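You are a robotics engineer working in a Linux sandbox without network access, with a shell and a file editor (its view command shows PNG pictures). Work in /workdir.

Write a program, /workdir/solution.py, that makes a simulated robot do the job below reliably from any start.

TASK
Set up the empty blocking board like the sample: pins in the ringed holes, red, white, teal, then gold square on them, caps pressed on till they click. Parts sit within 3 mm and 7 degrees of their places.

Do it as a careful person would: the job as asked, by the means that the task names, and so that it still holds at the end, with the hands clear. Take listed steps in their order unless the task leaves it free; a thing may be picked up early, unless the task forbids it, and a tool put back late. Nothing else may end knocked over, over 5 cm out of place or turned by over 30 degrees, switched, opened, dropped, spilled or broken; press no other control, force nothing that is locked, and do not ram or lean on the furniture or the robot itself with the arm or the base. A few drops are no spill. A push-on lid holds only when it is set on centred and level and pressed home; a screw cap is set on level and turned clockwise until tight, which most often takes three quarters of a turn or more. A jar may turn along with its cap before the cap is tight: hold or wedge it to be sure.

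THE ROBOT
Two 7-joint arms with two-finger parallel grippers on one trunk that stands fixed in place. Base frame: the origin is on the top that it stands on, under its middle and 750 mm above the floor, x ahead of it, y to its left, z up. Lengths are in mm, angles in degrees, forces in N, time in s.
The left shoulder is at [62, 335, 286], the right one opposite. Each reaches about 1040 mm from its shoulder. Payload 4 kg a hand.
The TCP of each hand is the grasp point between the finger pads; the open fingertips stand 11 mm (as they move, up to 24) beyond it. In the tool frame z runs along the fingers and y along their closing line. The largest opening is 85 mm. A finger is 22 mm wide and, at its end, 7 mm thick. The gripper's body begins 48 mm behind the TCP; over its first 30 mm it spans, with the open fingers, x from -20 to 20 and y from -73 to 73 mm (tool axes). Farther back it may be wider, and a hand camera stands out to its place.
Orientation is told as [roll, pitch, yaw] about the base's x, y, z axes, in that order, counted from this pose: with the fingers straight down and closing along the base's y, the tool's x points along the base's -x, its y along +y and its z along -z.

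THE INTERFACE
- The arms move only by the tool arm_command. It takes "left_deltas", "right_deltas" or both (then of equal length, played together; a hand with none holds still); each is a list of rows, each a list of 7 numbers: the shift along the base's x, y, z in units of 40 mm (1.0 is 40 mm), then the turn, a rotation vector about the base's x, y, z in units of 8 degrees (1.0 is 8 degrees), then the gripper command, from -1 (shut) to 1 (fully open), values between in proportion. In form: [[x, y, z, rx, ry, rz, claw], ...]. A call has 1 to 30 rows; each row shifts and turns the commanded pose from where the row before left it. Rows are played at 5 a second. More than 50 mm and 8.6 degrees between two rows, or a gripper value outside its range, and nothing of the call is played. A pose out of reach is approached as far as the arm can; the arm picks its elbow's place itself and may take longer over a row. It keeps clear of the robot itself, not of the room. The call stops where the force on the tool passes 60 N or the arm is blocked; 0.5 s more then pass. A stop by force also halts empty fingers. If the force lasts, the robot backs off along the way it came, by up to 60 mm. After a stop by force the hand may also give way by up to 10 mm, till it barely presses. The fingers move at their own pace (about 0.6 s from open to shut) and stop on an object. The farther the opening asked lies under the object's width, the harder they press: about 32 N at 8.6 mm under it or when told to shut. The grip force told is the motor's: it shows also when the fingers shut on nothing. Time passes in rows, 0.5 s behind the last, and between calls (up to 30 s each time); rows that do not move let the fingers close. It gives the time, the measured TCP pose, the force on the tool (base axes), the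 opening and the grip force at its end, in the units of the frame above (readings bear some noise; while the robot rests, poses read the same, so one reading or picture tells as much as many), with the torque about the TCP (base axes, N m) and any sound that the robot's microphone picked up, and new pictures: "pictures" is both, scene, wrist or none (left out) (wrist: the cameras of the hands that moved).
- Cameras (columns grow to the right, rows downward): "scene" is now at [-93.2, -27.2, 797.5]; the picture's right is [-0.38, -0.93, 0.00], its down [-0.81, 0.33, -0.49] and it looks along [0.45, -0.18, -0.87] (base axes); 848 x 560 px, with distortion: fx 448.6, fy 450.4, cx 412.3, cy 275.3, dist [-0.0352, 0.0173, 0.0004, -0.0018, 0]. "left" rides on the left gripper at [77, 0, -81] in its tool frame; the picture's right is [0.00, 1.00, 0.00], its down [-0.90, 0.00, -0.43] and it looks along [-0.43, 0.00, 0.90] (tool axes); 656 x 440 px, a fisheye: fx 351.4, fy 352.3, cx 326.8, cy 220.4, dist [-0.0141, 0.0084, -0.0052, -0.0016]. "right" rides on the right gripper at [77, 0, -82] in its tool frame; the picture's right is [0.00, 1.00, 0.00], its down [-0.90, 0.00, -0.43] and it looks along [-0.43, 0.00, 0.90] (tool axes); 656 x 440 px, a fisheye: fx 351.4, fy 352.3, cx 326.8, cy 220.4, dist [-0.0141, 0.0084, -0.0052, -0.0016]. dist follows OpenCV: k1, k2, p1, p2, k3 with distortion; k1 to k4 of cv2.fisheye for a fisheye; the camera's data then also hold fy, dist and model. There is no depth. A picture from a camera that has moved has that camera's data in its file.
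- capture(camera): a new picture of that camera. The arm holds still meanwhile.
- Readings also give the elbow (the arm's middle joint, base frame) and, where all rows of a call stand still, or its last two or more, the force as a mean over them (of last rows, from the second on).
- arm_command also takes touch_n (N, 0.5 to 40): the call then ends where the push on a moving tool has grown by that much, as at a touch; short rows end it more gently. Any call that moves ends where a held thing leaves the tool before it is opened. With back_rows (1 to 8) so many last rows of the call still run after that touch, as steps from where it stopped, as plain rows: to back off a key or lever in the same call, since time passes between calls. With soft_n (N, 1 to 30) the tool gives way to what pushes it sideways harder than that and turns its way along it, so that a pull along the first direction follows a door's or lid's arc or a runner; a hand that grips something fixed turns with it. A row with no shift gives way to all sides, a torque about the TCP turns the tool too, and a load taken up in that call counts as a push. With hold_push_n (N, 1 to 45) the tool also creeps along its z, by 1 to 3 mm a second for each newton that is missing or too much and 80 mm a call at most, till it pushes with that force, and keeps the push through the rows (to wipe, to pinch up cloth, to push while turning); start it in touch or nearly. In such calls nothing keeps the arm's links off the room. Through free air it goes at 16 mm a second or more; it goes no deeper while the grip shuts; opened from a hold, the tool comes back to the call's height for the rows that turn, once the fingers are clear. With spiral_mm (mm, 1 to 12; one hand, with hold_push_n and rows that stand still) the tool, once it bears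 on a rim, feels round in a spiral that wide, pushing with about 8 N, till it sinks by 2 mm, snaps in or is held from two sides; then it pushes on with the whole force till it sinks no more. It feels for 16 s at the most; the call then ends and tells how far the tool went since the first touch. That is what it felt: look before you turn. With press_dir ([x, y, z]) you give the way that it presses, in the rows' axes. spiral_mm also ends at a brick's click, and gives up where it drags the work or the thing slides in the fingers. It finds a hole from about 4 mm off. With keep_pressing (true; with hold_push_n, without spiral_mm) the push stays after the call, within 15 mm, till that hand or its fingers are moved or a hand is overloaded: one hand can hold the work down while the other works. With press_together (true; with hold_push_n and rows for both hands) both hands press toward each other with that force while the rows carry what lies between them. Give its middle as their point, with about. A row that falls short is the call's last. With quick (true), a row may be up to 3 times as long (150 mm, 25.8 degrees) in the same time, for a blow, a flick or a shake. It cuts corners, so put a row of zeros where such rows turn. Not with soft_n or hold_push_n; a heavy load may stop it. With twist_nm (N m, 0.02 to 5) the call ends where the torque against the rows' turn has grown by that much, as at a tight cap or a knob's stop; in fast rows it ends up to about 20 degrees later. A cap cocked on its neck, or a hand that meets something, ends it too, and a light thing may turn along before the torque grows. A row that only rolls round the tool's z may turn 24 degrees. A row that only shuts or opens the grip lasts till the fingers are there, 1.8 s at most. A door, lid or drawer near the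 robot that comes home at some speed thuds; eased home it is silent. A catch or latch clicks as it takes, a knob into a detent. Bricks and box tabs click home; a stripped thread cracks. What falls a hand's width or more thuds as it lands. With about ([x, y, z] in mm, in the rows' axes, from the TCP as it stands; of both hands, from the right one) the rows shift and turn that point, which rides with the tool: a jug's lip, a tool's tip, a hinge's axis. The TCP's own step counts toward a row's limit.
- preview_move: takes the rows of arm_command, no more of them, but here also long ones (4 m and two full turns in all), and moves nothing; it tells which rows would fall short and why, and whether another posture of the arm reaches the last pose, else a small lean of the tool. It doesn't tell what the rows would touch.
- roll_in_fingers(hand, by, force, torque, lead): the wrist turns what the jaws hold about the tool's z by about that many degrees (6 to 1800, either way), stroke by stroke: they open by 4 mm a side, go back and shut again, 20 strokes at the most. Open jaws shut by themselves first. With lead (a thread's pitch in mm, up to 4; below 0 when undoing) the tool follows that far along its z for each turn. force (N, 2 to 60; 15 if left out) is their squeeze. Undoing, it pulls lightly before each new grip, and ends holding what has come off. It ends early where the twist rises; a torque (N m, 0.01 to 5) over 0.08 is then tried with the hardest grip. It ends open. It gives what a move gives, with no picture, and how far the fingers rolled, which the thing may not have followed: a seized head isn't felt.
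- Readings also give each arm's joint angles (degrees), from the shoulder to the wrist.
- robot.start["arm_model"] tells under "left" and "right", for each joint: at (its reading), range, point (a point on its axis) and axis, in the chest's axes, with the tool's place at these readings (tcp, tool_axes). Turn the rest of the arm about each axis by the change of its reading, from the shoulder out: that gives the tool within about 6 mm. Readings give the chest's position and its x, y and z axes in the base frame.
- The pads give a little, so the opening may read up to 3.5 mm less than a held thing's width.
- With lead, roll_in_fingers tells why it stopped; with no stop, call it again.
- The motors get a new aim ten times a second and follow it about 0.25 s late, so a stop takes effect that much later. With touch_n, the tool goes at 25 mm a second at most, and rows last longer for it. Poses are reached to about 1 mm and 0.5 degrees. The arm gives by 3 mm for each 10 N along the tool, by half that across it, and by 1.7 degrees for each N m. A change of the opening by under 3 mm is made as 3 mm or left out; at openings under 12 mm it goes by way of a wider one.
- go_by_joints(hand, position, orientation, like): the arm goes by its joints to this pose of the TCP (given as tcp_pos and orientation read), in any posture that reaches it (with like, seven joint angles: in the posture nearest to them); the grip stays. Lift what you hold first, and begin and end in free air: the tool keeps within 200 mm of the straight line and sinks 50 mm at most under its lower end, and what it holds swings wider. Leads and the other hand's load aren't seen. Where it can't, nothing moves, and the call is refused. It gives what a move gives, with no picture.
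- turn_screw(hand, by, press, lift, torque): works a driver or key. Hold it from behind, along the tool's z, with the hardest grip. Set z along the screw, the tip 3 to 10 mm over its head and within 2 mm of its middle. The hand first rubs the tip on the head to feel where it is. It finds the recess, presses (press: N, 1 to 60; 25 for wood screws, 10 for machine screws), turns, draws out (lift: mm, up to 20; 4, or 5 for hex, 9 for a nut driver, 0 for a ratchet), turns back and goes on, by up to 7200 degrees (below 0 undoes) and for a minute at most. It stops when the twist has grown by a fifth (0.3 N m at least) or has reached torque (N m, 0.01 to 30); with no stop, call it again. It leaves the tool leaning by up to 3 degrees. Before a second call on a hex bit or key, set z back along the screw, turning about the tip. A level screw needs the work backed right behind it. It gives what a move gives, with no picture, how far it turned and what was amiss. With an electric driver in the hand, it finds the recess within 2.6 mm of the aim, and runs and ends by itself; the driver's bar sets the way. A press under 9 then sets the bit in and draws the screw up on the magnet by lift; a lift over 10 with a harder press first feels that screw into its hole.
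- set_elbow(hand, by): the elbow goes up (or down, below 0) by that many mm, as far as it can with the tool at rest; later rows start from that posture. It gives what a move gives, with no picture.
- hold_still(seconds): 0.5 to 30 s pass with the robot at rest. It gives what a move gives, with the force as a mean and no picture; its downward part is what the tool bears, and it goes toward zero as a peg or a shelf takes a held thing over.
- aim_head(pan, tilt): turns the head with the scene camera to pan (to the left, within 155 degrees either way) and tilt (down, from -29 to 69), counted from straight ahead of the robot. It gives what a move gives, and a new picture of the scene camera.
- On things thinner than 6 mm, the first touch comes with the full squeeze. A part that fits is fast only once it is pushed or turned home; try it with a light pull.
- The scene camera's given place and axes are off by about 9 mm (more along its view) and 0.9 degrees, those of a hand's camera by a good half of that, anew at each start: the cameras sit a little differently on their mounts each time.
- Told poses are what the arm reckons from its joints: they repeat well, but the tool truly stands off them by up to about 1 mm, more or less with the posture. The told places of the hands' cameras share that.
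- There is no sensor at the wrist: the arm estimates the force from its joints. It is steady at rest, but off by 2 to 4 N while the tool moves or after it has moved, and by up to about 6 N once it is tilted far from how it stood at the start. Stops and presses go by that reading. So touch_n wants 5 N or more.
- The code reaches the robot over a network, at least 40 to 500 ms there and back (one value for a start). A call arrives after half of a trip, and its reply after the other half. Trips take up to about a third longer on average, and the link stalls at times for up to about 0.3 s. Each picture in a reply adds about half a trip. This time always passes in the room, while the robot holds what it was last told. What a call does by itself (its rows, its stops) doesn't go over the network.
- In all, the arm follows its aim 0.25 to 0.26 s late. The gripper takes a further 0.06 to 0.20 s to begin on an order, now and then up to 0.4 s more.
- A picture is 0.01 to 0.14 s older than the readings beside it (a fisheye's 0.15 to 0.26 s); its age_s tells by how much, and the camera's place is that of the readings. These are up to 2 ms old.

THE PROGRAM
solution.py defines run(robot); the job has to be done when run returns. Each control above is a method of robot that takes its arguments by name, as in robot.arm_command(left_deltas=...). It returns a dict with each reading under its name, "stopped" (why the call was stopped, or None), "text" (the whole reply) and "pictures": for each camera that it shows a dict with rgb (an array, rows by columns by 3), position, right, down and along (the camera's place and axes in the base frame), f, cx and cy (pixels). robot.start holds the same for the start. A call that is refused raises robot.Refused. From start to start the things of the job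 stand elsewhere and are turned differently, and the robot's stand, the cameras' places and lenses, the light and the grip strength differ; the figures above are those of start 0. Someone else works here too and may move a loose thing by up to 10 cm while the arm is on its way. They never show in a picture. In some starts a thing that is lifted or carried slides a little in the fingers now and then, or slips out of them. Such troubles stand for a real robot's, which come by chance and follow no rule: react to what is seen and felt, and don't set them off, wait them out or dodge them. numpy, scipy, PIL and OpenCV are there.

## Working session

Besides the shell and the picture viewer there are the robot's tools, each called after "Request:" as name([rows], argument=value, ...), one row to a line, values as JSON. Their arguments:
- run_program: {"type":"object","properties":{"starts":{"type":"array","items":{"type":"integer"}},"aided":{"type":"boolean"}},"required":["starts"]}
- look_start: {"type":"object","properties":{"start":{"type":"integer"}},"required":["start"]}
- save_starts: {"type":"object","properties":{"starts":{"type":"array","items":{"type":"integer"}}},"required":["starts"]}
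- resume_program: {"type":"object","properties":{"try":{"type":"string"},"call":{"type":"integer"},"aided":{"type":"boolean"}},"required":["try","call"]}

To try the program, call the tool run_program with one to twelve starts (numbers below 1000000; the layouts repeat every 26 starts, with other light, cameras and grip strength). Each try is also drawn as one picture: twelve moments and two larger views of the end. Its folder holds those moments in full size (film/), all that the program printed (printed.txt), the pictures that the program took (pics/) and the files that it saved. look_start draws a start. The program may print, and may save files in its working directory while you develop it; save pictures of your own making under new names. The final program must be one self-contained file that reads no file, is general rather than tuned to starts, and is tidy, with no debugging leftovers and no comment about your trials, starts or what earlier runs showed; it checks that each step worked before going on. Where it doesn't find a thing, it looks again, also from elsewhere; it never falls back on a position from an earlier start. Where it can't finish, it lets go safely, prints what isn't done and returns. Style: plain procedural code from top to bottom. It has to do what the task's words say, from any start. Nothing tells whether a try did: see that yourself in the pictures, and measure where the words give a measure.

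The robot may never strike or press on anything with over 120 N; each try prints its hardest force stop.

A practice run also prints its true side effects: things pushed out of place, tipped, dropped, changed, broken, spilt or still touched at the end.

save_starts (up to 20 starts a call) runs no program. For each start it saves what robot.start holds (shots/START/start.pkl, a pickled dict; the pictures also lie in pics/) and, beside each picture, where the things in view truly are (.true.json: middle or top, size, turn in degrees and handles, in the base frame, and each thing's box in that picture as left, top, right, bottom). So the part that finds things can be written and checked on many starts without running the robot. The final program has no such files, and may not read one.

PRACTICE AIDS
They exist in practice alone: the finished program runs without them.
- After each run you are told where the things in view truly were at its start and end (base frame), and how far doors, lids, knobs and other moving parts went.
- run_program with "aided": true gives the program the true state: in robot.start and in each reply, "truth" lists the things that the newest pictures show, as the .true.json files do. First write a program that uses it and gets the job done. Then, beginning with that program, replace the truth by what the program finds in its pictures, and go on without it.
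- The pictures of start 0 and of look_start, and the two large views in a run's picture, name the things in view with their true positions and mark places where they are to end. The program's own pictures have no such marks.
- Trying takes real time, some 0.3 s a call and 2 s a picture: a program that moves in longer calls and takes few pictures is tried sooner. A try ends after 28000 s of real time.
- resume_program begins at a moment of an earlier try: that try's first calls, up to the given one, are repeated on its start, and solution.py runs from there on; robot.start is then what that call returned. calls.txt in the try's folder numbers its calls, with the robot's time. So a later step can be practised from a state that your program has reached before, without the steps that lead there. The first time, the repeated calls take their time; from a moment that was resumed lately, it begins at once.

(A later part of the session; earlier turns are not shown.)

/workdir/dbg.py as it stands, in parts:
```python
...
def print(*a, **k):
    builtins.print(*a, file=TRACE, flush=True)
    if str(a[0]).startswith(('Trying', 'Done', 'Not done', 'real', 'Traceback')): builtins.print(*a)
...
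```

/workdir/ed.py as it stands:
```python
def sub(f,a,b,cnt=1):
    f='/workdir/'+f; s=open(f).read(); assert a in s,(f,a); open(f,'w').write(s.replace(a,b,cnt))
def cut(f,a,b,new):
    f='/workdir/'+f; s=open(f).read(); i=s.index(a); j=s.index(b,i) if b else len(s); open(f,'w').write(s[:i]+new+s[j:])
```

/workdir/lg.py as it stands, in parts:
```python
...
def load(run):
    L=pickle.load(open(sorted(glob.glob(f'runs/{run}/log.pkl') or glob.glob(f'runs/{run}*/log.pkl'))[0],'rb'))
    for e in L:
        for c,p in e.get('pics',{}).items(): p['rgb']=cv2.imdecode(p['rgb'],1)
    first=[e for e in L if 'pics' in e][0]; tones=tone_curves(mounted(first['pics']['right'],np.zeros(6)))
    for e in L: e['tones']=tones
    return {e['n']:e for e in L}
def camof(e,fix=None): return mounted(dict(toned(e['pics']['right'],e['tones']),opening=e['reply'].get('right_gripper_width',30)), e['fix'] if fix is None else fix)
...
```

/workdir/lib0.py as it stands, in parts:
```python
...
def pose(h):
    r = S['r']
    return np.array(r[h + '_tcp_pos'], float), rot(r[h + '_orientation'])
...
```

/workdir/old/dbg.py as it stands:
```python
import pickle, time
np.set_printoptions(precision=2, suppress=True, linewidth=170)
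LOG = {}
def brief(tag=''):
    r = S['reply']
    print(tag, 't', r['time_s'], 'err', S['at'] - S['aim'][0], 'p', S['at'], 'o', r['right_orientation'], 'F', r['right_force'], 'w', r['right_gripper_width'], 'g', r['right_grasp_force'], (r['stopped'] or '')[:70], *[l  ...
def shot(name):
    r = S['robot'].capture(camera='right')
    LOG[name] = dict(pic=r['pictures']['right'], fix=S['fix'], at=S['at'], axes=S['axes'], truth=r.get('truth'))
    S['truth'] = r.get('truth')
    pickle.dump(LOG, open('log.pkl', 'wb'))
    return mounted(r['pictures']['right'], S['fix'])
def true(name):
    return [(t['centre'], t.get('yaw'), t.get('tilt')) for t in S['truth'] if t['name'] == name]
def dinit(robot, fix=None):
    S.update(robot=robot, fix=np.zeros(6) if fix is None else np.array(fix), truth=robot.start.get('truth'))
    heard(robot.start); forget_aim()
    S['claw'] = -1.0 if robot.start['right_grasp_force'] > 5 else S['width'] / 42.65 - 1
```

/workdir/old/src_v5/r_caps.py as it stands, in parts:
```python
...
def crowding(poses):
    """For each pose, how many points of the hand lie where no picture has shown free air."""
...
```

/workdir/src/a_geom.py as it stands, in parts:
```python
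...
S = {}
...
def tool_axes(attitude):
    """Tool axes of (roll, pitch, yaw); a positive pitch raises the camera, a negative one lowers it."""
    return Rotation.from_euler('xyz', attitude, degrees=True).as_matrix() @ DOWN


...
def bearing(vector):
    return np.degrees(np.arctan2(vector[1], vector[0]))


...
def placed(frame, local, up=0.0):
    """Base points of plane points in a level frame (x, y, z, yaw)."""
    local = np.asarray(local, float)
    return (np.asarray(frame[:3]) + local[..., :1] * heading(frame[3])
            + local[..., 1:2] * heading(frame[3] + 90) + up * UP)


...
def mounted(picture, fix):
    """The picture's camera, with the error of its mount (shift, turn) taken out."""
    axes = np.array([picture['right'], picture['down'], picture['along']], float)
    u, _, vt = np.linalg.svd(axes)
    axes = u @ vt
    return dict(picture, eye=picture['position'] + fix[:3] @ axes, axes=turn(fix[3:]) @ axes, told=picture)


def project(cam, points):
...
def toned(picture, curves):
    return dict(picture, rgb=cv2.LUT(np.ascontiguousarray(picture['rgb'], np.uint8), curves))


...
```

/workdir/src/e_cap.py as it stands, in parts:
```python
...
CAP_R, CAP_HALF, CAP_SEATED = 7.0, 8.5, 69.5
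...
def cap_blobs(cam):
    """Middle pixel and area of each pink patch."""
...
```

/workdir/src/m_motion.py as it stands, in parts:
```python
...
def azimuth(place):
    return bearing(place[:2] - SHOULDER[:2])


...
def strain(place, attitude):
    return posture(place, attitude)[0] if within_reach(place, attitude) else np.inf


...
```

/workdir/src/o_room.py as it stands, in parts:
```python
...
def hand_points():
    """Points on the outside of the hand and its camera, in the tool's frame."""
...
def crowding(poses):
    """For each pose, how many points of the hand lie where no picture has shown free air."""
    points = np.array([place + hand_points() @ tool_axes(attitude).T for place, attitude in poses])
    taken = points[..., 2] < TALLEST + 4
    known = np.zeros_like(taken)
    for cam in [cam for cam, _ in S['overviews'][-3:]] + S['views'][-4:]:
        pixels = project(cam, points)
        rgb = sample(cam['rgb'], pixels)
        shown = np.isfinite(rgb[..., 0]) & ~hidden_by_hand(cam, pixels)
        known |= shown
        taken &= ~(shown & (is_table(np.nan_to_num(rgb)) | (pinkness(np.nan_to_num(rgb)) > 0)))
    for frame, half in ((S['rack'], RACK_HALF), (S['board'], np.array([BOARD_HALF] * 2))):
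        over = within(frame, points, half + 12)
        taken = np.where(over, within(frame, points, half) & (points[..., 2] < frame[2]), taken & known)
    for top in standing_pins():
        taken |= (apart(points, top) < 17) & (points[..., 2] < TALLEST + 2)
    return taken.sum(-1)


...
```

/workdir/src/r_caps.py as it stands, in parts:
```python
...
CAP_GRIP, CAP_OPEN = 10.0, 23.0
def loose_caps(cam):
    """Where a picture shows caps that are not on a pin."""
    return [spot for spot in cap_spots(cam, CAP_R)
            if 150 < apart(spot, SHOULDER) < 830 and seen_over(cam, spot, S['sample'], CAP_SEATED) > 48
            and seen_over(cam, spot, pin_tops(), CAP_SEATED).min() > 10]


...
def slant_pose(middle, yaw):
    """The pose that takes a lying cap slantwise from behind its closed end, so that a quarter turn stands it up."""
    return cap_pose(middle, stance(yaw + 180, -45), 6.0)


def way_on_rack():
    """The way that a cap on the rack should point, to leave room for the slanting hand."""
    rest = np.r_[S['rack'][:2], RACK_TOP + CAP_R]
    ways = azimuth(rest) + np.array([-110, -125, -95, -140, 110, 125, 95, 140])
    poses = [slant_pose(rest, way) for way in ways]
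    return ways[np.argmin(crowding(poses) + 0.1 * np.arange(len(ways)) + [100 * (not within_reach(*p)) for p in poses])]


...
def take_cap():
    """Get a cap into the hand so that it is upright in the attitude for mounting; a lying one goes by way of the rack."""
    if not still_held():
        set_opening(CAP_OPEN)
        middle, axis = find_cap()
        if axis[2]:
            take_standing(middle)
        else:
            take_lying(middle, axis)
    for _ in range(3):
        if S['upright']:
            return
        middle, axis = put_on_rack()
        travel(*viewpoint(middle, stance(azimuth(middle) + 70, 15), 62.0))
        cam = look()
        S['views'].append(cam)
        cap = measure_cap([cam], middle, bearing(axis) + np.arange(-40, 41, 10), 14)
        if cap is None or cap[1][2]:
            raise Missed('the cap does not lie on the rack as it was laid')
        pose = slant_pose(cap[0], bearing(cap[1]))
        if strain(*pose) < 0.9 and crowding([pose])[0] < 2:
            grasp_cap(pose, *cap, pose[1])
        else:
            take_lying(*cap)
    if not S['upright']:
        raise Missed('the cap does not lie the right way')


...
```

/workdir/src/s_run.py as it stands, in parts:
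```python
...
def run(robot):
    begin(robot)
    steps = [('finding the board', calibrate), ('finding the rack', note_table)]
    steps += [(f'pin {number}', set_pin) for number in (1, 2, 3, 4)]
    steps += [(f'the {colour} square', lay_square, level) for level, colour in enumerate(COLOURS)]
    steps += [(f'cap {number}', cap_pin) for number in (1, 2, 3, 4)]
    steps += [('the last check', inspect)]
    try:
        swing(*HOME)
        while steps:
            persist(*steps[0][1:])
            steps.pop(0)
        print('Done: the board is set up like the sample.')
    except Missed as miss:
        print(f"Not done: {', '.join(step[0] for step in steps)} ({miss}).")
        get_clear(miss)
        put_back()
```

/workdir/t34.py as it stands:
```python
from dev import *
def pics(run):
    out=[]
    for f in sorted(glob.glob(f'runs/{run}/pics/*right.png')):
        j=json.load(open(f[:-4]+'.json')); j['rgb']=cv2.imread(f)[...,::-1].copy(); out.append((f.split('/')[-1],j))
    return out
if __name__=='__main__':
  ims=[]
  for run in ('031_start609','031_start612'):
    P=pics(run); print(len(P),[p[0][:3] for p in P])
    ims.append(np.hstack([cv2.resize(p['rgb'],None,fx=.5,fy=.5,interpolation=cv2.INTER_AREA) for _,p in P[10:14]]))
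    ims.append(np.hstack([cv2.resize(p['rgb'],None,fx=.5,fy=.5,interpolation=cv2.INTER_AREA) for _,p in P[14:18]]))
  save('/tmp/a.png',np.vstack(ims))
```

View /tmp/a.png

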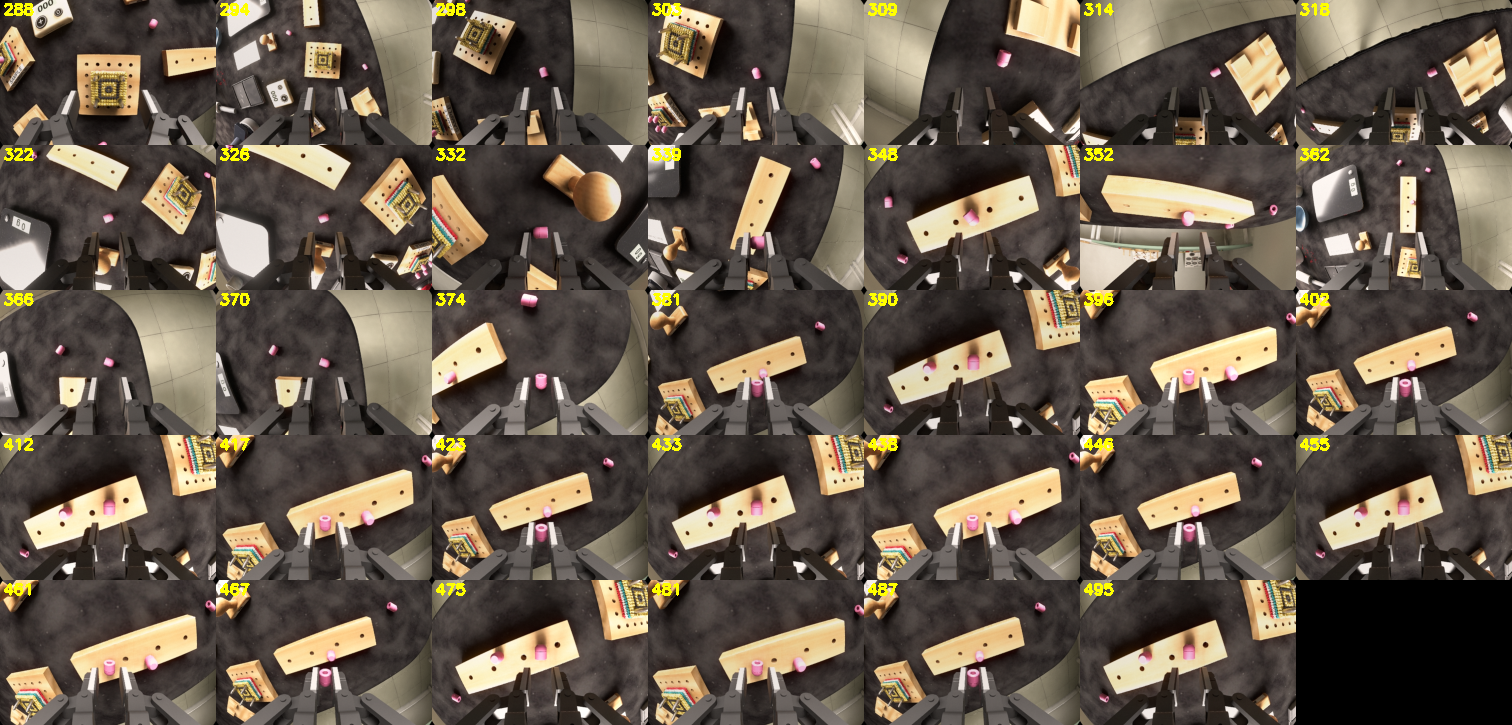

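```bash
cd /workdir && cat mk.sh; cat > p1.py <<'E'
from ed import *
sub('src/r_caps.py',"""        if strain(*pose) < 0.9 and crowding([pose])[0] < 2:
""","""        print('slant', cap[0], bearing(cap[1]), strain(*pose), crowding([pose])[0], way_on_rack())
        if strain(*pose) < 0.9 and crowding([pose])[0] < 2:
""")
E
python p1.py && ./mk.sh full.py; cat full.py lg.py; sed -n 1,175p src/n_look.py
```

```text
#!/bin/bash
# mk.sh exp.py : library + debug helpers + experiment
cat /workdir/src/[a-y]_*.py /workdir/dbg.py "$1" > /workdir/solution.py
run = logged(run)
from dev import *
def load(run):
    L=pickle.load(open(sorted(glob.glob(f'runs/{run}/log.pkl') or glob.glob(f'runs/{run}*/log.pkl'))[0],'rb'))
    for e in L:
        for c,p in e.get('pics',{}).items(): p['rgb']=cv2.imdecode(p['rgb'],1)
    first=[e for e in L if 'pics' in e][0]; tones=tone_curves(mounted(first['pics']['right'],np.zeros(6)))
    for e in L: e['tones']=tones
    return {e['n']:e for e in L}
def camof(e,fix=None): return mounted(dict(toned(e['pics']['right'],e['tones']),opening=e['reply'].get('right_gripper_width',30)), e['fix'] if fix is None else fix)
def truth(e,name): return [t for t in e['reply'].get('truth') or [] if t['name']==name]
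if __name__=='__main__':
    L=load(sys.argv[1]); sc=float(sys.argv[2]); c=[int(v) for v in sys.argv[3].split(',')]; cols=int(sys.argv[4])
    ns=[int(k) for k in sys.argv[5:]] or [n for n in L if 'pics' in L[n]]
    ims=[]
    for k in ns:
        im=cv2.resize(L[k]['pics']['right']['rgb'][c[1]:c[3],c[0]:c[2]],None,fx=sc,fy=sc,interpolation=cv2.INTER_CUBIC if sc>1 else cv2.INTER_AREA)
        cv2.putText(im,str(k),(4,14),0,0.5,(255,255,0),1); ims.append(im)
    while len(ims)%cols: ims.append(ims[0]*0)
    save('/tmp/a.png',np.vstack([np.hstack(ims[i:i+cols]) for i in range(0,len(ims),cols)]))


# ------------------------------------------------------------ looking round

LOOKOUTS = ((440, -190, 120), (510, 0, 240), (290, -350, 130), (620, -220, 160), (300, -60, 200))


def look():
    """A picture of the hand camera, with its colour cast and its mount's error taken out."""
    picture = dict(S['robot'].capture(camera='right')['pictures']['right'], opening=S['width'])
    if S['tones'] is None:
        S['tones'] = tone_curves(mounted(picture, S['fix']))
    return mounted(toned(picture, S['tones']), S['fix'])


def viewpoint(target, attitude, height):
    """The pose at a height from which the hand camera has the target in the middle of its picture."""
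    eye, sight = np.array([EYE, SIGHT]) @ tool_axes(attitude).T
    return np.asarray(target[:3], float) - eye + sight * (height + eye[2] - target[2]) / sight[2], attitude


def easy_view(target, yaw, pitch, height):
    """The pose for a picture of a place, as near to this attitude and height as is safe and within reach."""
    views = []
    for swerve in range(-180, 180, 20):
        for tilt in (0, -15, 15, -30):
            for extra in (0, 50, 110):
                pose = viewpoint(target, stance(yaw + swerve, pitch + tilt), max(height, clear_height()) + extra)
                views.append((abs(swerve) / 30 + abs(tilt) / 8 + extra / 15, [pose]))
    return best_plan(views)[0]


def look_at(target, yaw, pitch=15.0, height=0.0):
    travel(*easy_view(target, yaw, pitch, height))
    return look()


def lookouts(near=None, recall=False):
    """Pictures from high up, with the places they show: first of a given place, then of all the table.

    With recall, those taken before come first."""
    yield from S['overviews'][-2:] if recall else []
    first = [] if near is None else [(near[0], near[1], azimuth(near) + 180)]
    for x, y, yaw in first + list(LOOKOUTS):
        spot = np.array([x, y, 0.0])
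        S['overviews'].append((look_at(spot + 40 * heading(yaw), yaw, 20.0, 280.0), spot))
        yield S['overviews'][-1]


def seen_over(cam, point, frame, z):
    """How far from a frame's middle the line of sight to a point passes at height z."""
    if frame is None:
        return np.inf
    return apart(in_line(cam, point, z), frame)


def cap_spots(cam, z):
    """Where at height z a picture shows pink patches of a cap's size."""
    spots = [(on_level(cam, pixel, z), area) for pixel, area in cap_blobs(cam)]
    return [spot for spot, area in spots
            if spot[0] > 0 and 40 < area * (np.linalg.norm(spot - cam['eye']) / cam['f']) ** 2 < 650]


def note_sample(cam):
    """The sample is known by its caps, which stand in a square."""
    tops = np.reshape(cap_spots(cam, CAP_SEATED), (-1, 3))
    for row in apart(tops[:, None], tops[None]):
        sides = tops[np.abs(row - 2 * PITCH) < 5]
        if S['sample'] is None and len(sides) == 2 and abs(apart(*sides) - 2.83 * PITCH) < 7:
            S['sample'] = sides.mean(0)


def board_in(cam):
    """Whether a picture shows the board where it stood; its frame is refined on that."""
    fit = fit_board(cam, S['board'])
    if fit is None or len(fit[1]) < 6 or apart(fit[0], S['board']) > 3 or abs(fit[0][3] - S['board'][3]) > 2.5:
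        return False
    for way in np.round(circle(4)):
        beyond = np.r_[placed(fit[0], way * PITCH), fit[0][3]]
        if len(hole_centres(cam, beyond, np.nonzero(GRID @ way > PITCH)[0])[0]) >= 2:
            return False
    S['board'] = fit[0]
    return True


def find_board():
    """Find the board to be set up: at first the one with all its holes open, later the one near its old place."""
    known = S['board']
    for cam, spot in lookouts(known):
        note_sample(cam)
        for count, frame in grid_guesses(cam, spot, 230):
            if known is None and count < 22 or known is not None and apart(frame, known) > 160:
                continue
            frame[:3] = in_line(cam, frame, BOARD_TOP)
            if seen_over(cam, frame, S['sample'], BOARD_TOP) < 70:
                continue
            close = look_at(frame, S['aim'][1][2], 15.0)
            for _, guess in grid_guesses(close, frame, 30)[:1]:
                fit = fit_board(close, guess)
                if fit is not None and np.ptp(GRID[fit[1]], axis=0).min() == 4 * PITCH:
                    S['board'] = fit[0]
                    if known is not None:
                        S['board'][3] = known[3] + wrap(fit[0][3] - known[3], 90)
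                    return
    raise Missed('the board was not found')


def view_board(pose_of):
    """A picture that shows the board where it is known to be, from the pose that pose_of() gives for that place."""
    for _ in range(3):
        travel(*pose_of())
        cam = look()
        if S['held']:
            check_held()
        if board_in(cam):
            return cam
        find_board()
    raise Missed('the board does not show past the hand')


def overlook_board():
    set_opening(85)
    return view_board(lambda: easy_view(S['board'], S['aim'][1][2], 18.0, 150.0))


def calibrate():
    """Find the error of the hand camera's mount from views of the empty board."""
    set_opening(85)
    find_board()
    views, side = [], azimuth(S['board'])
    for yaw, pitch, height, aside in ((180, 5, 110, 85), (245, 25, 105, 0), (240, -12, 180, 0), (180, 20, 210, 0),
                                      (180, 5, 110, -85), (110, 38, 105, 0), (110, -15, 105, 0)):
        travel(*viewpoint(S['board'][:3] + aside * heading(side + 90), stance(side + yaw, pitch), height))
        cam = look()
        for _, guess in grid_guesses(cam, S['board'], 20)[:1]:
            fit = fit_board(cam, guess)
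            if fit is not None and len(fit[1]) >= 12:
                views.append((cam['told'], *fit))
    if len(views) < 5:
        raise Missed('the board did not show in enough views')
    fix, board, worst = solve_mount(views)
    print('calibration', fix, board, worst, len(views))
    if worst > 2.0:
        raise Missed('the views of the board disagree')
    S.update(fix=fix, board=board, overviews=[(mounted(cam['told'], fix), spot) for cam, spot in S['overviews']])


def find_rack():
    """Refine the rack's frame on a picture from straight above."""
    known = S['rack']
    for frame in rack_candidates(known):
        for _ in range(2):
            cam = look_at(frame, frame[3] % 180 + 90, 24.0)
            score, guess = rack_guess(cam, frame, 100)
            if score < 0.6:
                break
            aimed, (frame, share) = frame, fit_block(cam, guess, RACK_HALF)
            print('rack', score, frame, share)
            if share > 0.5 and apart(frame, aimed) < 15:
                if known is not None:
                    frame[3] = known[3] + wrap(frame[3] - known[3], 180)
                S['rack'] = frame
                return
    raise Missed('the rack was not found')


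def rack_candidates(known):
    if known is not None:
        yield known
    for cam, spot in lookouts(known, known is None):
        score, frame = rack_guess(cam, spot, 230)
        if score > 0.6:
            yield frame
```

Request:
run_program(starts=[729,735], aided=true)

```text
start 729: the program ran to its end; ended at 771 s after 462 calls; force stops 0; side effects: none; picture: runs/040_start729/film.png
truly, at the start (base frame, mm): blocking board middle [401.0, -162.0, 11.0], turned 23.0 degrees; blocking pin middle [506.0, -68.0, 36.0], turned 31.0 degrees; blocking pin middle [545.0, -45.0, 36.0], turned 31.0 degrees; blocking pin middle [583.0, -22.0, 36.0], turned 31.0 degrees; blocking pin middle [622.0, 2.0, 36.0], turned 31.0 degrees; granny square middle [232.0, -386.0, 19.0], turned 60.0 degrees; granny square middle [355.0, -354.0, 19.0], turned 60.0 degrees; granny square middle [310.0, -432.0, 19.0], turned 60.0 degrees; granny square middle [277.0, -309.0, 19.0], turned 60.0 degrees; pin cap middle [447.0, -299.0, 7.0], turned 66.0 degrees; pin cap middle [436.0, -18.0, 7.0], turned -99.0 degrees; pin cap middle [672.0, 66.0, 7.0], turned -5.0 degrees; pin cap middle [702.0, -29.0, 7.0], turned -80.0 degrees; rubber stamp middle [382.0, 28.0, 39.0], turned 45.0 degrees; pin rack middle [564.0, -33.0, 10.0], turned 31.0 degrees; kitchen scale tare button middle [559.0, 197.0, 19.0], slid to -0.0 (shut 0.0, open 2.0)
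truly, at the end (base frame, mm): blocking board middle [401.0, -163.0, 11.0], turned 23.0 degrees; blocking pin middle [426.0, -174.0, 38.0], turned 32.0 degrees; blocking pin middle [391.0, -188.0, 38.0], turned 31.0 degrees; blocking pin middle [411.0, -139.0, 38.0], turned 32.0 degrees; blocking pin middle [377.0, -153.0, 38.0], turned 31.0 degrees; granny square middle [401.0, -163.0, 25.0], turned 22.0 degrees; granny square middle [401.0, -163.0, 31.0], turned 112.0 degrees; granny square middle [402.0, -164.0, 37.0], turned 113.0 degrees; granny square middle [402.0, -163.0, 43.0], turned 23.0 degrees; pin cap middle [426.0, -174.0, 69.0], turned 145.0 degrees; pin cap middle [391.0, -188.0, 70.0], turned 148.0 degrees; pin cap middle [377.0, -153.0, 70.0], turned 146.0 degrees; pin cap middle [411.0, -139.0, 69.0], turned 143.0 degrees; zero key middle [260.0, -72.0, 25.0], slid to -0.0 (shut 0.0, open 2.0); count key middle [232.0, -100.0, 25.0], slid to -0.0 (shut 0.0, open 2.0); rubber stamp middle [382.0, 28.0, 39.0], turned 45.0 degrees
truly, parts that move: kitchen scale tare button slides from 0 (shut) to 2 (open) mm: -0 at the start, -0 to -0 on the way, -0 at the end; press lever turns from 0 (shut) to 65 (open) degrees: -0 at the start, -0 to -0 on the way, -0 at the end; zero key slides from 0 (shut) to 2 (open) mm: -0 at the start, -0 to -0 on the way, -0 at the end; count key slides from 0 (shut) to 2 (open) mm: -0 at the start, -0 to -0 on the way, -0 at the end
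Done: the board is set up like the sample.
real 1300

start 735: the program ran to its end; ended at 1243 s after 700 calls; force stops 0; side effects: none; picture: runs/040_start735/film.png
truly, at the start (base frame, mm): blocking board middle [395.0, -221.0, 11.0], turned -17.0 degrees; blocking pin middle [469.0, -50.0, 36.0], turned 49.0 degrees; blocking pin middle [498.0, -16.0, 36.0], turned 49.0 degrees; blocking pin middle [528.0, 18.0, 36.0], turned 49.0 degrees; blocking pin middle [558.0, 51.0, 36.0], turned 49.0 degrees; granny square middle [208.0, -401.0, 19.0], turned 60.0 degrees; granny square middle [331.0, -368.0, 19.0], turned 60.0 degrees; granny square middle [286.0, -446.0, 19.0], turned 60.0 degrees; granny square middle [253.0, -323.0, 19.0], turned 60.0 degrees; pin cap middle [479.0, -151.0, 7.0], turned 82.0 degrees; pin cap middle [615.0, -161.0, 7.0], turned 171.0 degrees; pin cap middle [657.0, -84.0, 7.0], turned -119.0 degrees; pin cap middle [529.0, -86.0, 7.0], turned -62.0 degrees; pin rack middle [513.0, 1.0, 10.0], turned 49.0 degrees; rubber stamp middle [382.0, 28.0, 39.0], turned 45.0 degrees; kitchen scale tare button middle [559.0, 197.0, 19.0], slid to -0.0 (shut 0.0, open 2.0)
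truly, at the end (base frame, mm): blocking board middle [395.0, -220.0, 11.0], turned -17.0 degrees; blocking pin middle [407.0, -244.0, 38.0], turned 49.0 degrees; blocking pin middle [419.0, -208.0, 38.0], turned 48.0 degrees; blocking pin middle [371.0, -233.0, 38.0], turned 34.0 degrees; blocking pin middle [382.0, -197.0, 38.0], turned 21.0 degrees; granny square middle [395.0, -220.0, 25.0], turned -17.0 degrees; granny square middle [395.0, -220.0, 31.0], turned -17.0 degrees; granny square middle [396.0, -220.0, 37.0], turned 73.0 degrees; granny square middle [396.0, -220.0, 43.0], turned -17.0 degrees; pin cap middle [407.0, -244.0, 69.0], turned 96.0 degrees; pin cap middle [371.0, -233.0, 69.0], turned 136.0 degrees; pin cap middle [382.0, -197.0, 69.0], turned 151.0 degrees; pin cap middle [419.0, -208.0, 70.0], turned 136.0 degrees; zero key middle [260.0, -72.0, 25.0], slid to -0.0 (shut 0.0, open 2.0); count key middle [232.0, -100.0, 25.0], slid to -0.0 (shut 0.0, open 2.0); row counter middle [233.0, -78.0, 12.0], turned 45.0 degrees
truly, parts that move: kitchen scale tare button slides from 0 (shut) to 2 (open) mm: -0 at the start, -0 to -0 on the way, -0 at the end; press lever turns from 0 (shut) to 65 (open) degrees: -0 at the start, -0 to -0 on the way, -0 at the end; zero key slides from 0 (shut) to 2 (open) mm: -0 at the start, -0 to -0 on the way, -0 at the end; count key slides from 0 (shut) to 2 (open) mm: -0 at the start, -0 to -0 on the way, -0 at the end
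Trying again: the cap does not lie the right way.
Trying again: the cap does not lie the right way.
Trying again: the cap does not lie the right way.
Done: the board is set up like the sample.
real 2000
```

```bash
cd /workdir; grep -E "^(slant|cap |left)" runs/040_start735/trace.txt | cut -c1-200; echo; grep -E "^(slant)" runs/040_start729/trace.txt | cut -c1-200; cat dbg.py
```

```text
cap [ 479.61 -151.98    7.  ] [ 479.36 -150.48    7.  ] 84.0 0.0 0.8981197
cap [513.65   0.57  27.  ] [514.15   0.07  27.  ] -58.800000000000004 0.0 0.83287877
slant [514.15   0.07  27.  ] -58.800000000000004 0.5899055545564171 2 -88.38830010145436
cap [513.65   0.57  27.  ] [513.15   1.07  27.  ] -86.79982546725206 0.0 0.8084133
slant [513.15   1.07  27.  ] -86.79982546725206 0.4157255967817216 2 -88.38830010145436
cap [513.65   0.57  27.  ] [513.4    2.07  27.  ] -88.30000000000001 0.0 0.81001836
slant [513.4    2.07  27.  ] -88.30000000000001 0.42757484283008435 3 146.61169989854562
cap [513.65   0.57  27.  ] [514.4    0.57  27.  ] 146.399649094467 0.0 0.81436425
slant [514.4    0.57  27.  ] 146.399649094467 0.4856933601196734 1 146.61169989854562
left -0.2314884886856845 
cap [529.59 -84.79   7.  ] [530.09 -86.04   7.  ] -62.0 0.0 0.9246538
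cap [513.65   0.57  27.  ] [513.9    0.32  27.  ] 146.80000000000007 0.0 0.8200121
slant [513.9    0.32  27.  ] 146.80000000000007 0.4827890677370183 1 146.61169989854562
left -0.021350641889483768 
cap [ 615.68 -163.95    7.  ] [ 615.18 -161.7     7.  ] 172.0 0.0 0.7882427
cap [513.65   0.57  27.  ] [512.9    0.32  27.  ] -58.182634921002176 0.0 0.832226
slant [512.9    0.32  27.  ] -58.182634921002176 0.5931944299171575 2 -58.38830010145436
cap [513.65   0.57  27.  ] [513.65   0.57  27.  ] -58.29999944366089 0.0 0.8281955
slant [513.65   0.57  27.  ] -58.29999944366089 0.5930602897149673 2 -58.38830010145436
cap [513.65   0.57  27.  ] [513.65   1.57  27.  ] -60.60000000000004 0.0 0.82053226
slant [513.65   1.57  27.  ] -60.60000000000004 0.5756183546435419 2 -58.38830010145436
cap [513.65   0.57  27.  ] [515.15   1.32  27.  ] -58.500347235143266 0.0 0.8340023
slant [515.15   1.32  27.  ] -58.500347235143266 0.5930047172558007 2 -58.38830010145436
cap [513.65   0.57  27.  ] [514.15   1.07  27.  ] -58.19982638216533 0.0 0.83015275
slant [514.15   1.07  27.  ] -58.19982638216533 0.5942614440851495 2 -58.38830010145436
cap [513.65   0.57  27.  ] [514.9    0.32  27.  ] -58.499999999999986 0.0 0.8373309
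slant [514.9    0.32  27.  ] -58.499999999999986 0.5929152223750938 2 -58.38830010145436
cap [513.65   0.57  27.  ] [514.15   1.07  27.  ] -58.299481883131 0.0 0.8294667
slant [514.15   1.07  27.  ] -58.299481883131 0.5935080624668231 2 -58.38830010145436
cap [513.65   0.57  27.  ] [514.4    1.57  27.  ] -58.3 0.0 0.82875305
slant [514.4    1.57  27.  ] -58.3 0.5936840664415617 2 -58.38830010145436
cap [513.65   0.57  27.  ] [513.9    0.57  27.  ] -60.400174230251174 0.0 0.83341753
slant [513.9    0.57  27.  ] -60.400174230251174 0.5775550667497414 1 -58.38830010145436
left 0.5516803840546629 
cap [658.48 -85.09   7.  ] [657.48 -83.84   7.  ] -118.00000000000001 0.0 0.9213736
cap [513.65   0.57  27.  ] [513.65   0.32  27.  ] -56.40017384416306 0.0 0.8272959
slant [513.65   0.32  27.  ] -56.40017384416306 0.5704585465912788 1 -58.38830010145436
left 0.20249033049505272 

slant [567.04 -30.6   27.  ] 158.10069816289266 0.42923937237096466 1 -78.92050793465218
slant [564.79 -31.35  27.  ] -80.61747214496984 0.48334917222490675 0 -78.92050793465218
slant [564.29 -31.85  27.  ] -78.75312583608468 0.4966192592917051 0 -78.92050793465218
slant [564.29 -31.1   27.  ] -81.26561043510961 0.4782518007850517 0 -78.92050793465218


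import pickle, time, sys, traceback
np.set_printoptions(precision=2, suppress=True, linewidth=170)
LOG = []; DROPS = {}
TRACE = open('trace.txt', 'w')
import builtins
def print(*a, **k):
    builtins.print(*a, file=TRACE, flush=True)
    if str(a[0]).startswith(('Trying', 'Done', 'Not done', 'real', 'Traceback')): builtins.print(*a)
class Logged:
    def __init__(self, robot):
        self.r = robot; self.start = robot.start; self.Refused = robot.Refused; self.n = 0
        self.last = None; self.count = {}; self.wait = None
    def inject(self, name, kw):
        held = S.get('held')
        if held != self.last or held and S['origin'] is not self.origin:
            self.last, self.origin, self.wait = held, S.get('origin'), None
            if held:
                self.count[held] = self.count.get(held, 0) + 1
                self.wait = DROPS.get((held, self.count[held]))
        if self.wait is None or name not in ('arm_command', 'go_by_joints'): return
        if name == 'go_by_joints':
            if self.wait > 20: self.wait -= 20; return
            rows = [[*((np.array(kw['position']) - S['at']) / 40 / 20).tolist(), 0, 0, 0, S['claw']]] * 20
        else:
            rows = kw['right_deltas']
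            if self.wait >= len(rows) or 'touch_n' in kw: self.wait = max(self.wait - len(rows), 0); return
        k, self.wait = self.wait, None
        wide = min(1.0, (S['width'] + 9) / 42.5 - 1)
        more = [r[:6] + [wide] for r in (rows[k:] + [[0] * 7] * 3)[:3]]
        self.r.arm_command(right_deltas=rows[:k] + more + [[0] * 6 + [wide]] * 2)
        r = self.r.arm_command(right_deltas=[[0] * 6 + [S['claw']]] * 3)
        builtins.print('injected', held, self.count[held], r['right_tcp_pos'])
        return dict(r, stopped='the held thing left the tool')
    def __getattr__(self, name):
        def call(**kw):
            who = [f.name for f in traceback.extract_stack()[:-1] if f.name not in ('call', 'play', 'path', 'move', 'run', '<module>', 'persist', 'inner', '_run_code', '_run_module_as_main', 'run_path', '_run_module_code')][-3:]
            if LOG and LOG[-1]['reply'].get('time_s', 0) > 1900: raise RuntimeError('too long')
            r = self.inject(name, kw) or getattr(self.r, name)(**kw); self.n += 1
            e = dict(n=self.n, name=name, who=who, reply={k: v for k, v in r.items() if k not in ('pictures',)}, fix=S.get('fix'), at=S.get('at'), axes=S.get('axes'),
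                     state={k: (np.array(v) if isinstance(v, np.ndarray) else v) for k, v in S.items() if k in ('board', 'rack', 'held', 'point', 'sample', 'aim')})
            if r.get('pictures'):
                e['pics'] = {c: dict(p, rgb=cv2.imencode('.png', p['rgb'])[1]) for c, p in r['pictures'].items()}
            LOG.append(e)
            if name == 'preview_move':
                if 'would fall short' in r['text']: print('  #%d preview' % self.n, '/'.join(who), r['text'][:260].replace('\n', ' '))
            elif name == 'capture':
                print('  #%d capture' % self.n, '/'.join(who))
            elif 'right_tcp_pos' in r:
                print('  #%d' % self.n, '/'.join(who), 't', r['time_s'], r['right_tcp_pos'], r['right_orientation'], 'F', r['right_force'], 'w', r['right_gripper_width'], r['right_grasp_force'],
                      'J', [round(j) for j in r['right_joint angles']], (r['stopped'] or '')[:90], r.get('heard') or '', r['text'][-300:] if 'spiral_mm' in kw else '')
            return r
        return call
def dump():
    pickle.dump(LOG, open('log.pkl', 'wb'))
def logged(job):
    def inner(robot):
        t = time.time()
        try:
            job(Logged(robot))
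        except Exception:
            print(traceback.format_exc()[-700:].join(['Traceback ', '']))
        finally:
            dump(); print('real', round(time.time() - t))
    return inner
```

```bash
cd /workdir && cat dev.py | head -30; cat > t42.py <<'E'
from lg import *
import sys
def setup(L,n):
    caps=[k for k in L if k<=n and 'pics' in L[k]]
    S.update(L[n]['state']); S['open']=[]; S['claw']=CAP_OPEN/42.5-1; S['failed']=[]
    S['overviews']=[(camof(L[k],L[n]['fix']),None) for k in caps if 'lookouts' in L[k]['who']][-3:]
    S['views']=[camof(L[k]) for k in caps if 'cap_views' in L[k]['who'] or L[k]['who'][-2]=='take_cap'][-4:]
def taken_points(pose):
    import dev
    pts=hand_points(); out=[]
    old=dev.hand_points
    for p in pts:
        dev.hand_points=lambda: p[None]
        if crowding([pose])[0]: out.append((p,pose[0]+tool_axes(pose[1])@p))
    dev.hand_points=old
    return out
if __name__=='__main__':
  L=load(sys.argv[1])
  ns=[k for k in L if 'pics' in L[k] and L[k]['who'][-2]=='take_cap']
  print(ns)
  for n in (ns[0],ns[6]):
    setup(L,n); print(n,S['rack'],S['board'])
    for x in (0,45,-45):
      rest=placed(S['rack'],(x,0),CAP_R)
      ways=azimuth(rest)+np.array([-110,-125,-95,-140,110,125,95,140,-80,80,-155,155])
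      print(x,ways.round(),crowding([slant_pose(rest,w) for w in ways]),np.round([strain(*slant_pose(rest,w)) for w in ways],2))
    rest=placed(S['rack'],(0,0),CAP_R)
    for w in (-58.4,-88.4,146.6):
      print(w,[(a.round(),b.round()) for a,b in taken_points(slant_pose(rest,w))])
E
python t42.py 040_start735
```

```text
import glob, pickle, time, sys, json, os
for f in sorted(glob.glob('/workdir/src/[a-y]_*.py')): exec(compile(open(f).read(), f, 'exec'))
np.set_printoptions(precision=2, suppress=True, linewidth=170)
def save(f, im): cv2.imwrite(f, np.nan_to_num(np.asarray(im,float)).clip(0,255).astype(np.uint8)[..., ::-1])
[305, 325, 344, 364, 415, 470, 489, 508, 529, 548, 568, 588, 607, 627, 675]
305 [513.65   0.57  20.    48.64] [ 395.75 -220.4    21.79  -17.14]
0 [ -73.  -88.  -58. -103.  147.  162.  132.  177.  -43.  117. -118.  192.] [2 1 2 1 1 8 1 6 2 1 2 1] [0.48 0.43 0.59 0.57 0.48 0.43  inf 0.57 0.68  inf 0.72 0.72]
45 [ -73.  -88.  -58. -103.  147.  162.  132.  177.  -43.  117. -118.  192.] [1 0 0 1 3 1 4 2 0 8 3 2] [0.51 0.4  0.6  0.54 0.51 0.4   inf 0.54 0.75  inf 0.7  0.7 ]
-45 [ -74.  -89.  -59. -104.  146.  161.  131.  176.  -44.  116. -119.  191.] [1 1 4 2 5 4 5 1 2 3 0 3] [0.47 0.45 0.56 0.6  0.47 0.45 0.56 0.6  0.63  inf 0.74 0.74]
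-58.4 [(array([ 23.,  53., -44.]), array([498., -75.,  61.])), (array([ 23.,  57., -52.]), array([498., -83.,  67.]))]
-88.4 [(array([ 55.,  30., -62.]), array([486., -93.,  51.]))]
146.6 [(array([ 99., -30., -62.]), array([394.,  43.,  20.]))]
489 [513.65   0.57  20.    48.64] [ 395.31 -220.32   21.7   -17.1 ]
0 [ -73.  -88.  -58. -103.  147.  162.  132.  177.  -43.  117. -118.  192.] [ 3  4  2  2 15 21 17 14  2 24  5  4] [0.48 0.43 0.59 0.57 0.48 0.43  inf 0.57 0.68  inf 0.72 0.72]
45 [ -73.  -88.  -58. -103.  147.  162.  132.  177.  -43.  117. -118.  192.] [ 1  1  1  1 26 18 27 17  1 32  5 13] [0.51 0.4  0.6  0.54 0.51 0.4   inf 0.54 0.75  inf 0.7  0.7 ]
-45 [ -74.  -89.  -59. -104.  146.  161.  131.  176.  -44.  116. -119.  191.] [ 4  4  5  5 18  9 18  2  2 14  5  6] [0.47 0.45 0.56 0.6  0.47 0.45 0.56 0.6  0.63  inf 0.74 0.74]
-58.4 [(array([ 23.,  53., -44.]), array([498., -75.,  61.])), (array([ 23.,  57., -52.]), array([498., -83.,  67.]))]
-88.4 [(array([ 39.,  67., -84.]), array([449., -98.,  78.])), (array([ 39.,  34., -84.]), array([483., -97.,  78.])), (array([ 45.,  67., -92.]), array([ 450., -108.,   79.])), (array([ 55.,  30., -62.]), array([486., -93.,  51.]))]
146.6 [(array([ 23.,  57., -52.]), array([493.,  83.,  67.])), (array([ 24.,  62., -60.]), array([490.,  90.,  72.])), (array([ 24.,  66., -68.]), array([488.,  97.,  77.])), (array([ 24.,  33., -68.]), array([470.,  69.,  77.])), (array([ 30.,  67., -76.]), array([480., 103.,  78.])), (array([ 30.,  34., -76.]), array([461.,  75.,  78.])), (array([ 39.,  67., -84.]), array([470., 110.,  78.])), (array([ 39.,  34., -84.]), array([452.,  82.,  78.])), (array([ 45.,  67., -92.]), array([462., 115.,  79.])), (array([ 45.,  34., -92.]), array([443.,  87.,  79.])), (array([  55.,   10., -102.]), array([419.,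  75.,  79.])), (array([  55.,   30., -102.]), array([430.,  92.,  79.])), (array([ 55.,  30., -62.]), array([453.,  76.,  51.])), (array([  77.,   30., -102.]), array([417., 101.,  64.])), (array([ 99., -30., -62.]), array([394.,  43.,  20.]))]
```

```bash
cd /workdir && cat > t43.py <<'E'
from t42 import *
import t34
for run in ['040_start735','040_start729']+[d[5:] for d in sorted(glob.glob('runs/036_start*'))]:
    L=load(run)
    ns=[k for k in L if 'pics' in L[k] and L[k]['who'][-2]=='take_cap']
    n=ns[-1]; setup(L,n)
    before=[camof(L[k]) for k in L if 'pics' in L[k] and L[k]['who'][-2]=='note_table']
    out=[]
    for mode in (0,1):
        import dev
        if mode:
            src=open('src/o_room.py').read().replace("S['views'][-4:]:","S['views'][-4:] + S['extra']:"); S['extra']=before
        else: src=open('src/o_room.py').read()
        exec(src,dev.__dict__)
        row=[]
        for x in (0,45,-45):
            rest=placed(S['rack'],(x,0),CAP_R)
            ways=azimuth(rest)+np.array([-110,-125,-95,-140,110,125,95,140])
            row.append(' '.join('%2d'%c for c in dev.crowding([slant_pose(rest,w) for w in ways])))
        print(run if not mode else ' '*len(run),len(before),' | '.join(row))
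L=load('040_start729'); e=L[max(k for k in L if 'pics' in L[k])]; S.update(e['state'])
for name,j in t34.pics('039_start729'):
    n=int(name[:3])
    if n in (362,366,370,374,381,390,396,402,412):
        cam=mounted(dict(toned(j,e['tones']),opening=23),e['fix'])
        px=project(cam,np.array([577,-40,29.]))
        print(n,px,[(p.round(),a) for p,a in cap_blobs(cam) if np.linalg.norm(p-px)<25],[s.round() for s in loose_caps(cam)])
E
python t43.py
```

```text
040_start735 4  3  4  2  2 15 21 17 14 |  1  1  1  1 26 18 27 17 |  4  4  5  5 18  9 18  2
             4  0  0  0  0  3  5  2  5 |  0  0  0  0  1  3  3  5 |  0  0  0  0  5  4  5  1
040_start729 4  0  1  0  2  1  0  2  1 |  0  0  0  0  1  0  0  0 |  3  5  0  5  2  6  1  4
             4  0  0  0  0  0  0  0  0 |  0  0  0  0  0  0  0  0 |  0  0  0  2  1  1  0  0
036_start1003 4  0  2  0  0  3  2  7  1 |  0  0  0  1  9  6 13  4 |  3  0  0  1  1  0  1  2
              4  0  0  0  0  0  0  0  0 |  0  0  0  1  0  0  0  0 |  0  0  0  0  0  0  0  0
036_start1024 4  1  2  0  1 14 11 14  3 |  0  0  0  1 20 16 27 12 |  6  3  3  7 11  6 14  4
              4  0  0  0  0  5  6  0  1 |  0  0  0  1  6  3  4  2 |  0  1  0  4  9  3  6  1
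036_start1025 4  1  0  0  1  3  2  6  0 |  0  0  0  1  8  6 12  3 |  2  3  2  7  1  1  1  1
              4  0  0  0  0  0  0  0  0 |  0  0  0  1  0  0  1  0 |  1  3  0  7  0  0  0  0
036_start1045 4  4  2  6  0  0  0  0  4 |  5  3  9  1  1  0  2  0 |  0  0  3  2  3  7  1  2
              4  3  0  3  0  0  0  0  0 |  1  2  0  0  0  0  0  0 |  0  0  3  0  0  0  0  0
036_start1046 4  0  0  0  0 25 18 36 15 |  0  0  0  0 33 28 33 16 |  0  0  1  0 24 25 23 17
              4  0  0  0  0  5  2  4  1 |  0  0  0  0  4  2  5  2 |  0  0  0  0  7  9  7  6
036_start1053 4  0  0  0  1 19 22 23 16 |  0  0  0  0 27 20 34 18 |  0  0  1  0 24 13 25  2
              4  0  0  0  0  4  4  3  5 |  0  0  0  0  2  2  3  2 |  0  0  0  0  6  4  6  1
036_start1065 4  1  1  1  0  0  0  0  2 |  0  0  0  0  2  0  0  0 |  3  0  2  3  1  1  0  6
              4  0  0  0  0  0  0  0  0 |  0  0  0  0  0  0  0  0 |  1  0  0  2  0  0  0  4
036_start1066 4  0  2  1  1  6  5  8  1 |  0  0  2  1  4  2  8  2 |  0  3  2  6 11  6 17  1
              4  0  0  0  0  1  1  0  0 |  0  0  0  0  0  0  0  1 |  0  2  0  6  6  4  6  1
036_start1072 4  0  0  0  1 24 18 35 16 |  0  0  0  0 32 26 34 16 |  0  1  0  0 23 23 23 17
              4  0  0  0  0  4  3  4  1 |  0  0  0  0  5  2  5  2 |  0  0  0  0  5  6  5  7
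036_start1073 4  0  2  0  2  1  8  1  8 |  0  0  0  0  1  0  1  1 |  1  2  3  0 10  7  8  4
              4  0  0  0  0  1  5  0  5 |  0  0  0  0  0  0  0  1 |  0  0  0  0  6  4  3  2
036_start609 4  0  0  0  0  5  4  6  0 |  0  0  0  1 10  6 14  4 |  1  3  0  7  1  1  2  1
             4  0  0  0  0  0  0  0  0 |  0  0  0  1  0  0  1  0 |  1  3  0  7  0  0  0  0
036_start612 4  1  2  1  3  1  5  5  8 |  0  1  0  1  5  4  8  3 |  4  8  2  5 15 12  2 11
             4  0  0  0  0  0  4  1  5 |  0  1  0  0  0  1  2  0 |  0  0  0  2  7  5  0  6
362 [353.17 173.04] [] [array([701., -29.,   7.]), array([671.,  66.,   7.])]
366 [239.49 402.11] [] [array([702., -28.,   7.]), array([671.,  66.,   7.])]
370 [244.89 392.69] [] [array([702., -29.,   7.]), array([671.,  66.,   7.])]
374 [ 52.27 267.59] [(array([ 59., 266.]), 349.0)] [array([702., -28.,   7.]), array([561., -52.,   7.]), array([671.,  67.,   7.])]
381 [347.68 256.1 ] [(array([348., 254.]), 530.5)] [array([580., -47.,   7.]), array([671.,  68.,   7.])]
390 [197.96 234.32] [(array([198., 234.]), 598.0)] [array([670.,  67.,   7.]), array([585., -34.,   7.]), array([524., -51.,   7.])]
396 [458.24 255.39] [(array([458., 256.]), 993.0)] [array([528., -70.,   7.]), array([590., -52.,   7.]), array([670.,  67.,   7.])]
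402 [348.78 230.94] [(array([350., 230.]), 635.5)] [array([581., -50.,   7.]), array([671.,  67.,   7.])]
412 [197.93 236.1 ] [(array([198., 235.]), 649.5)] [array([670.,  67.,   7.]), array([584., -34.,   7.]), array([524., -52.,   7.])]
```

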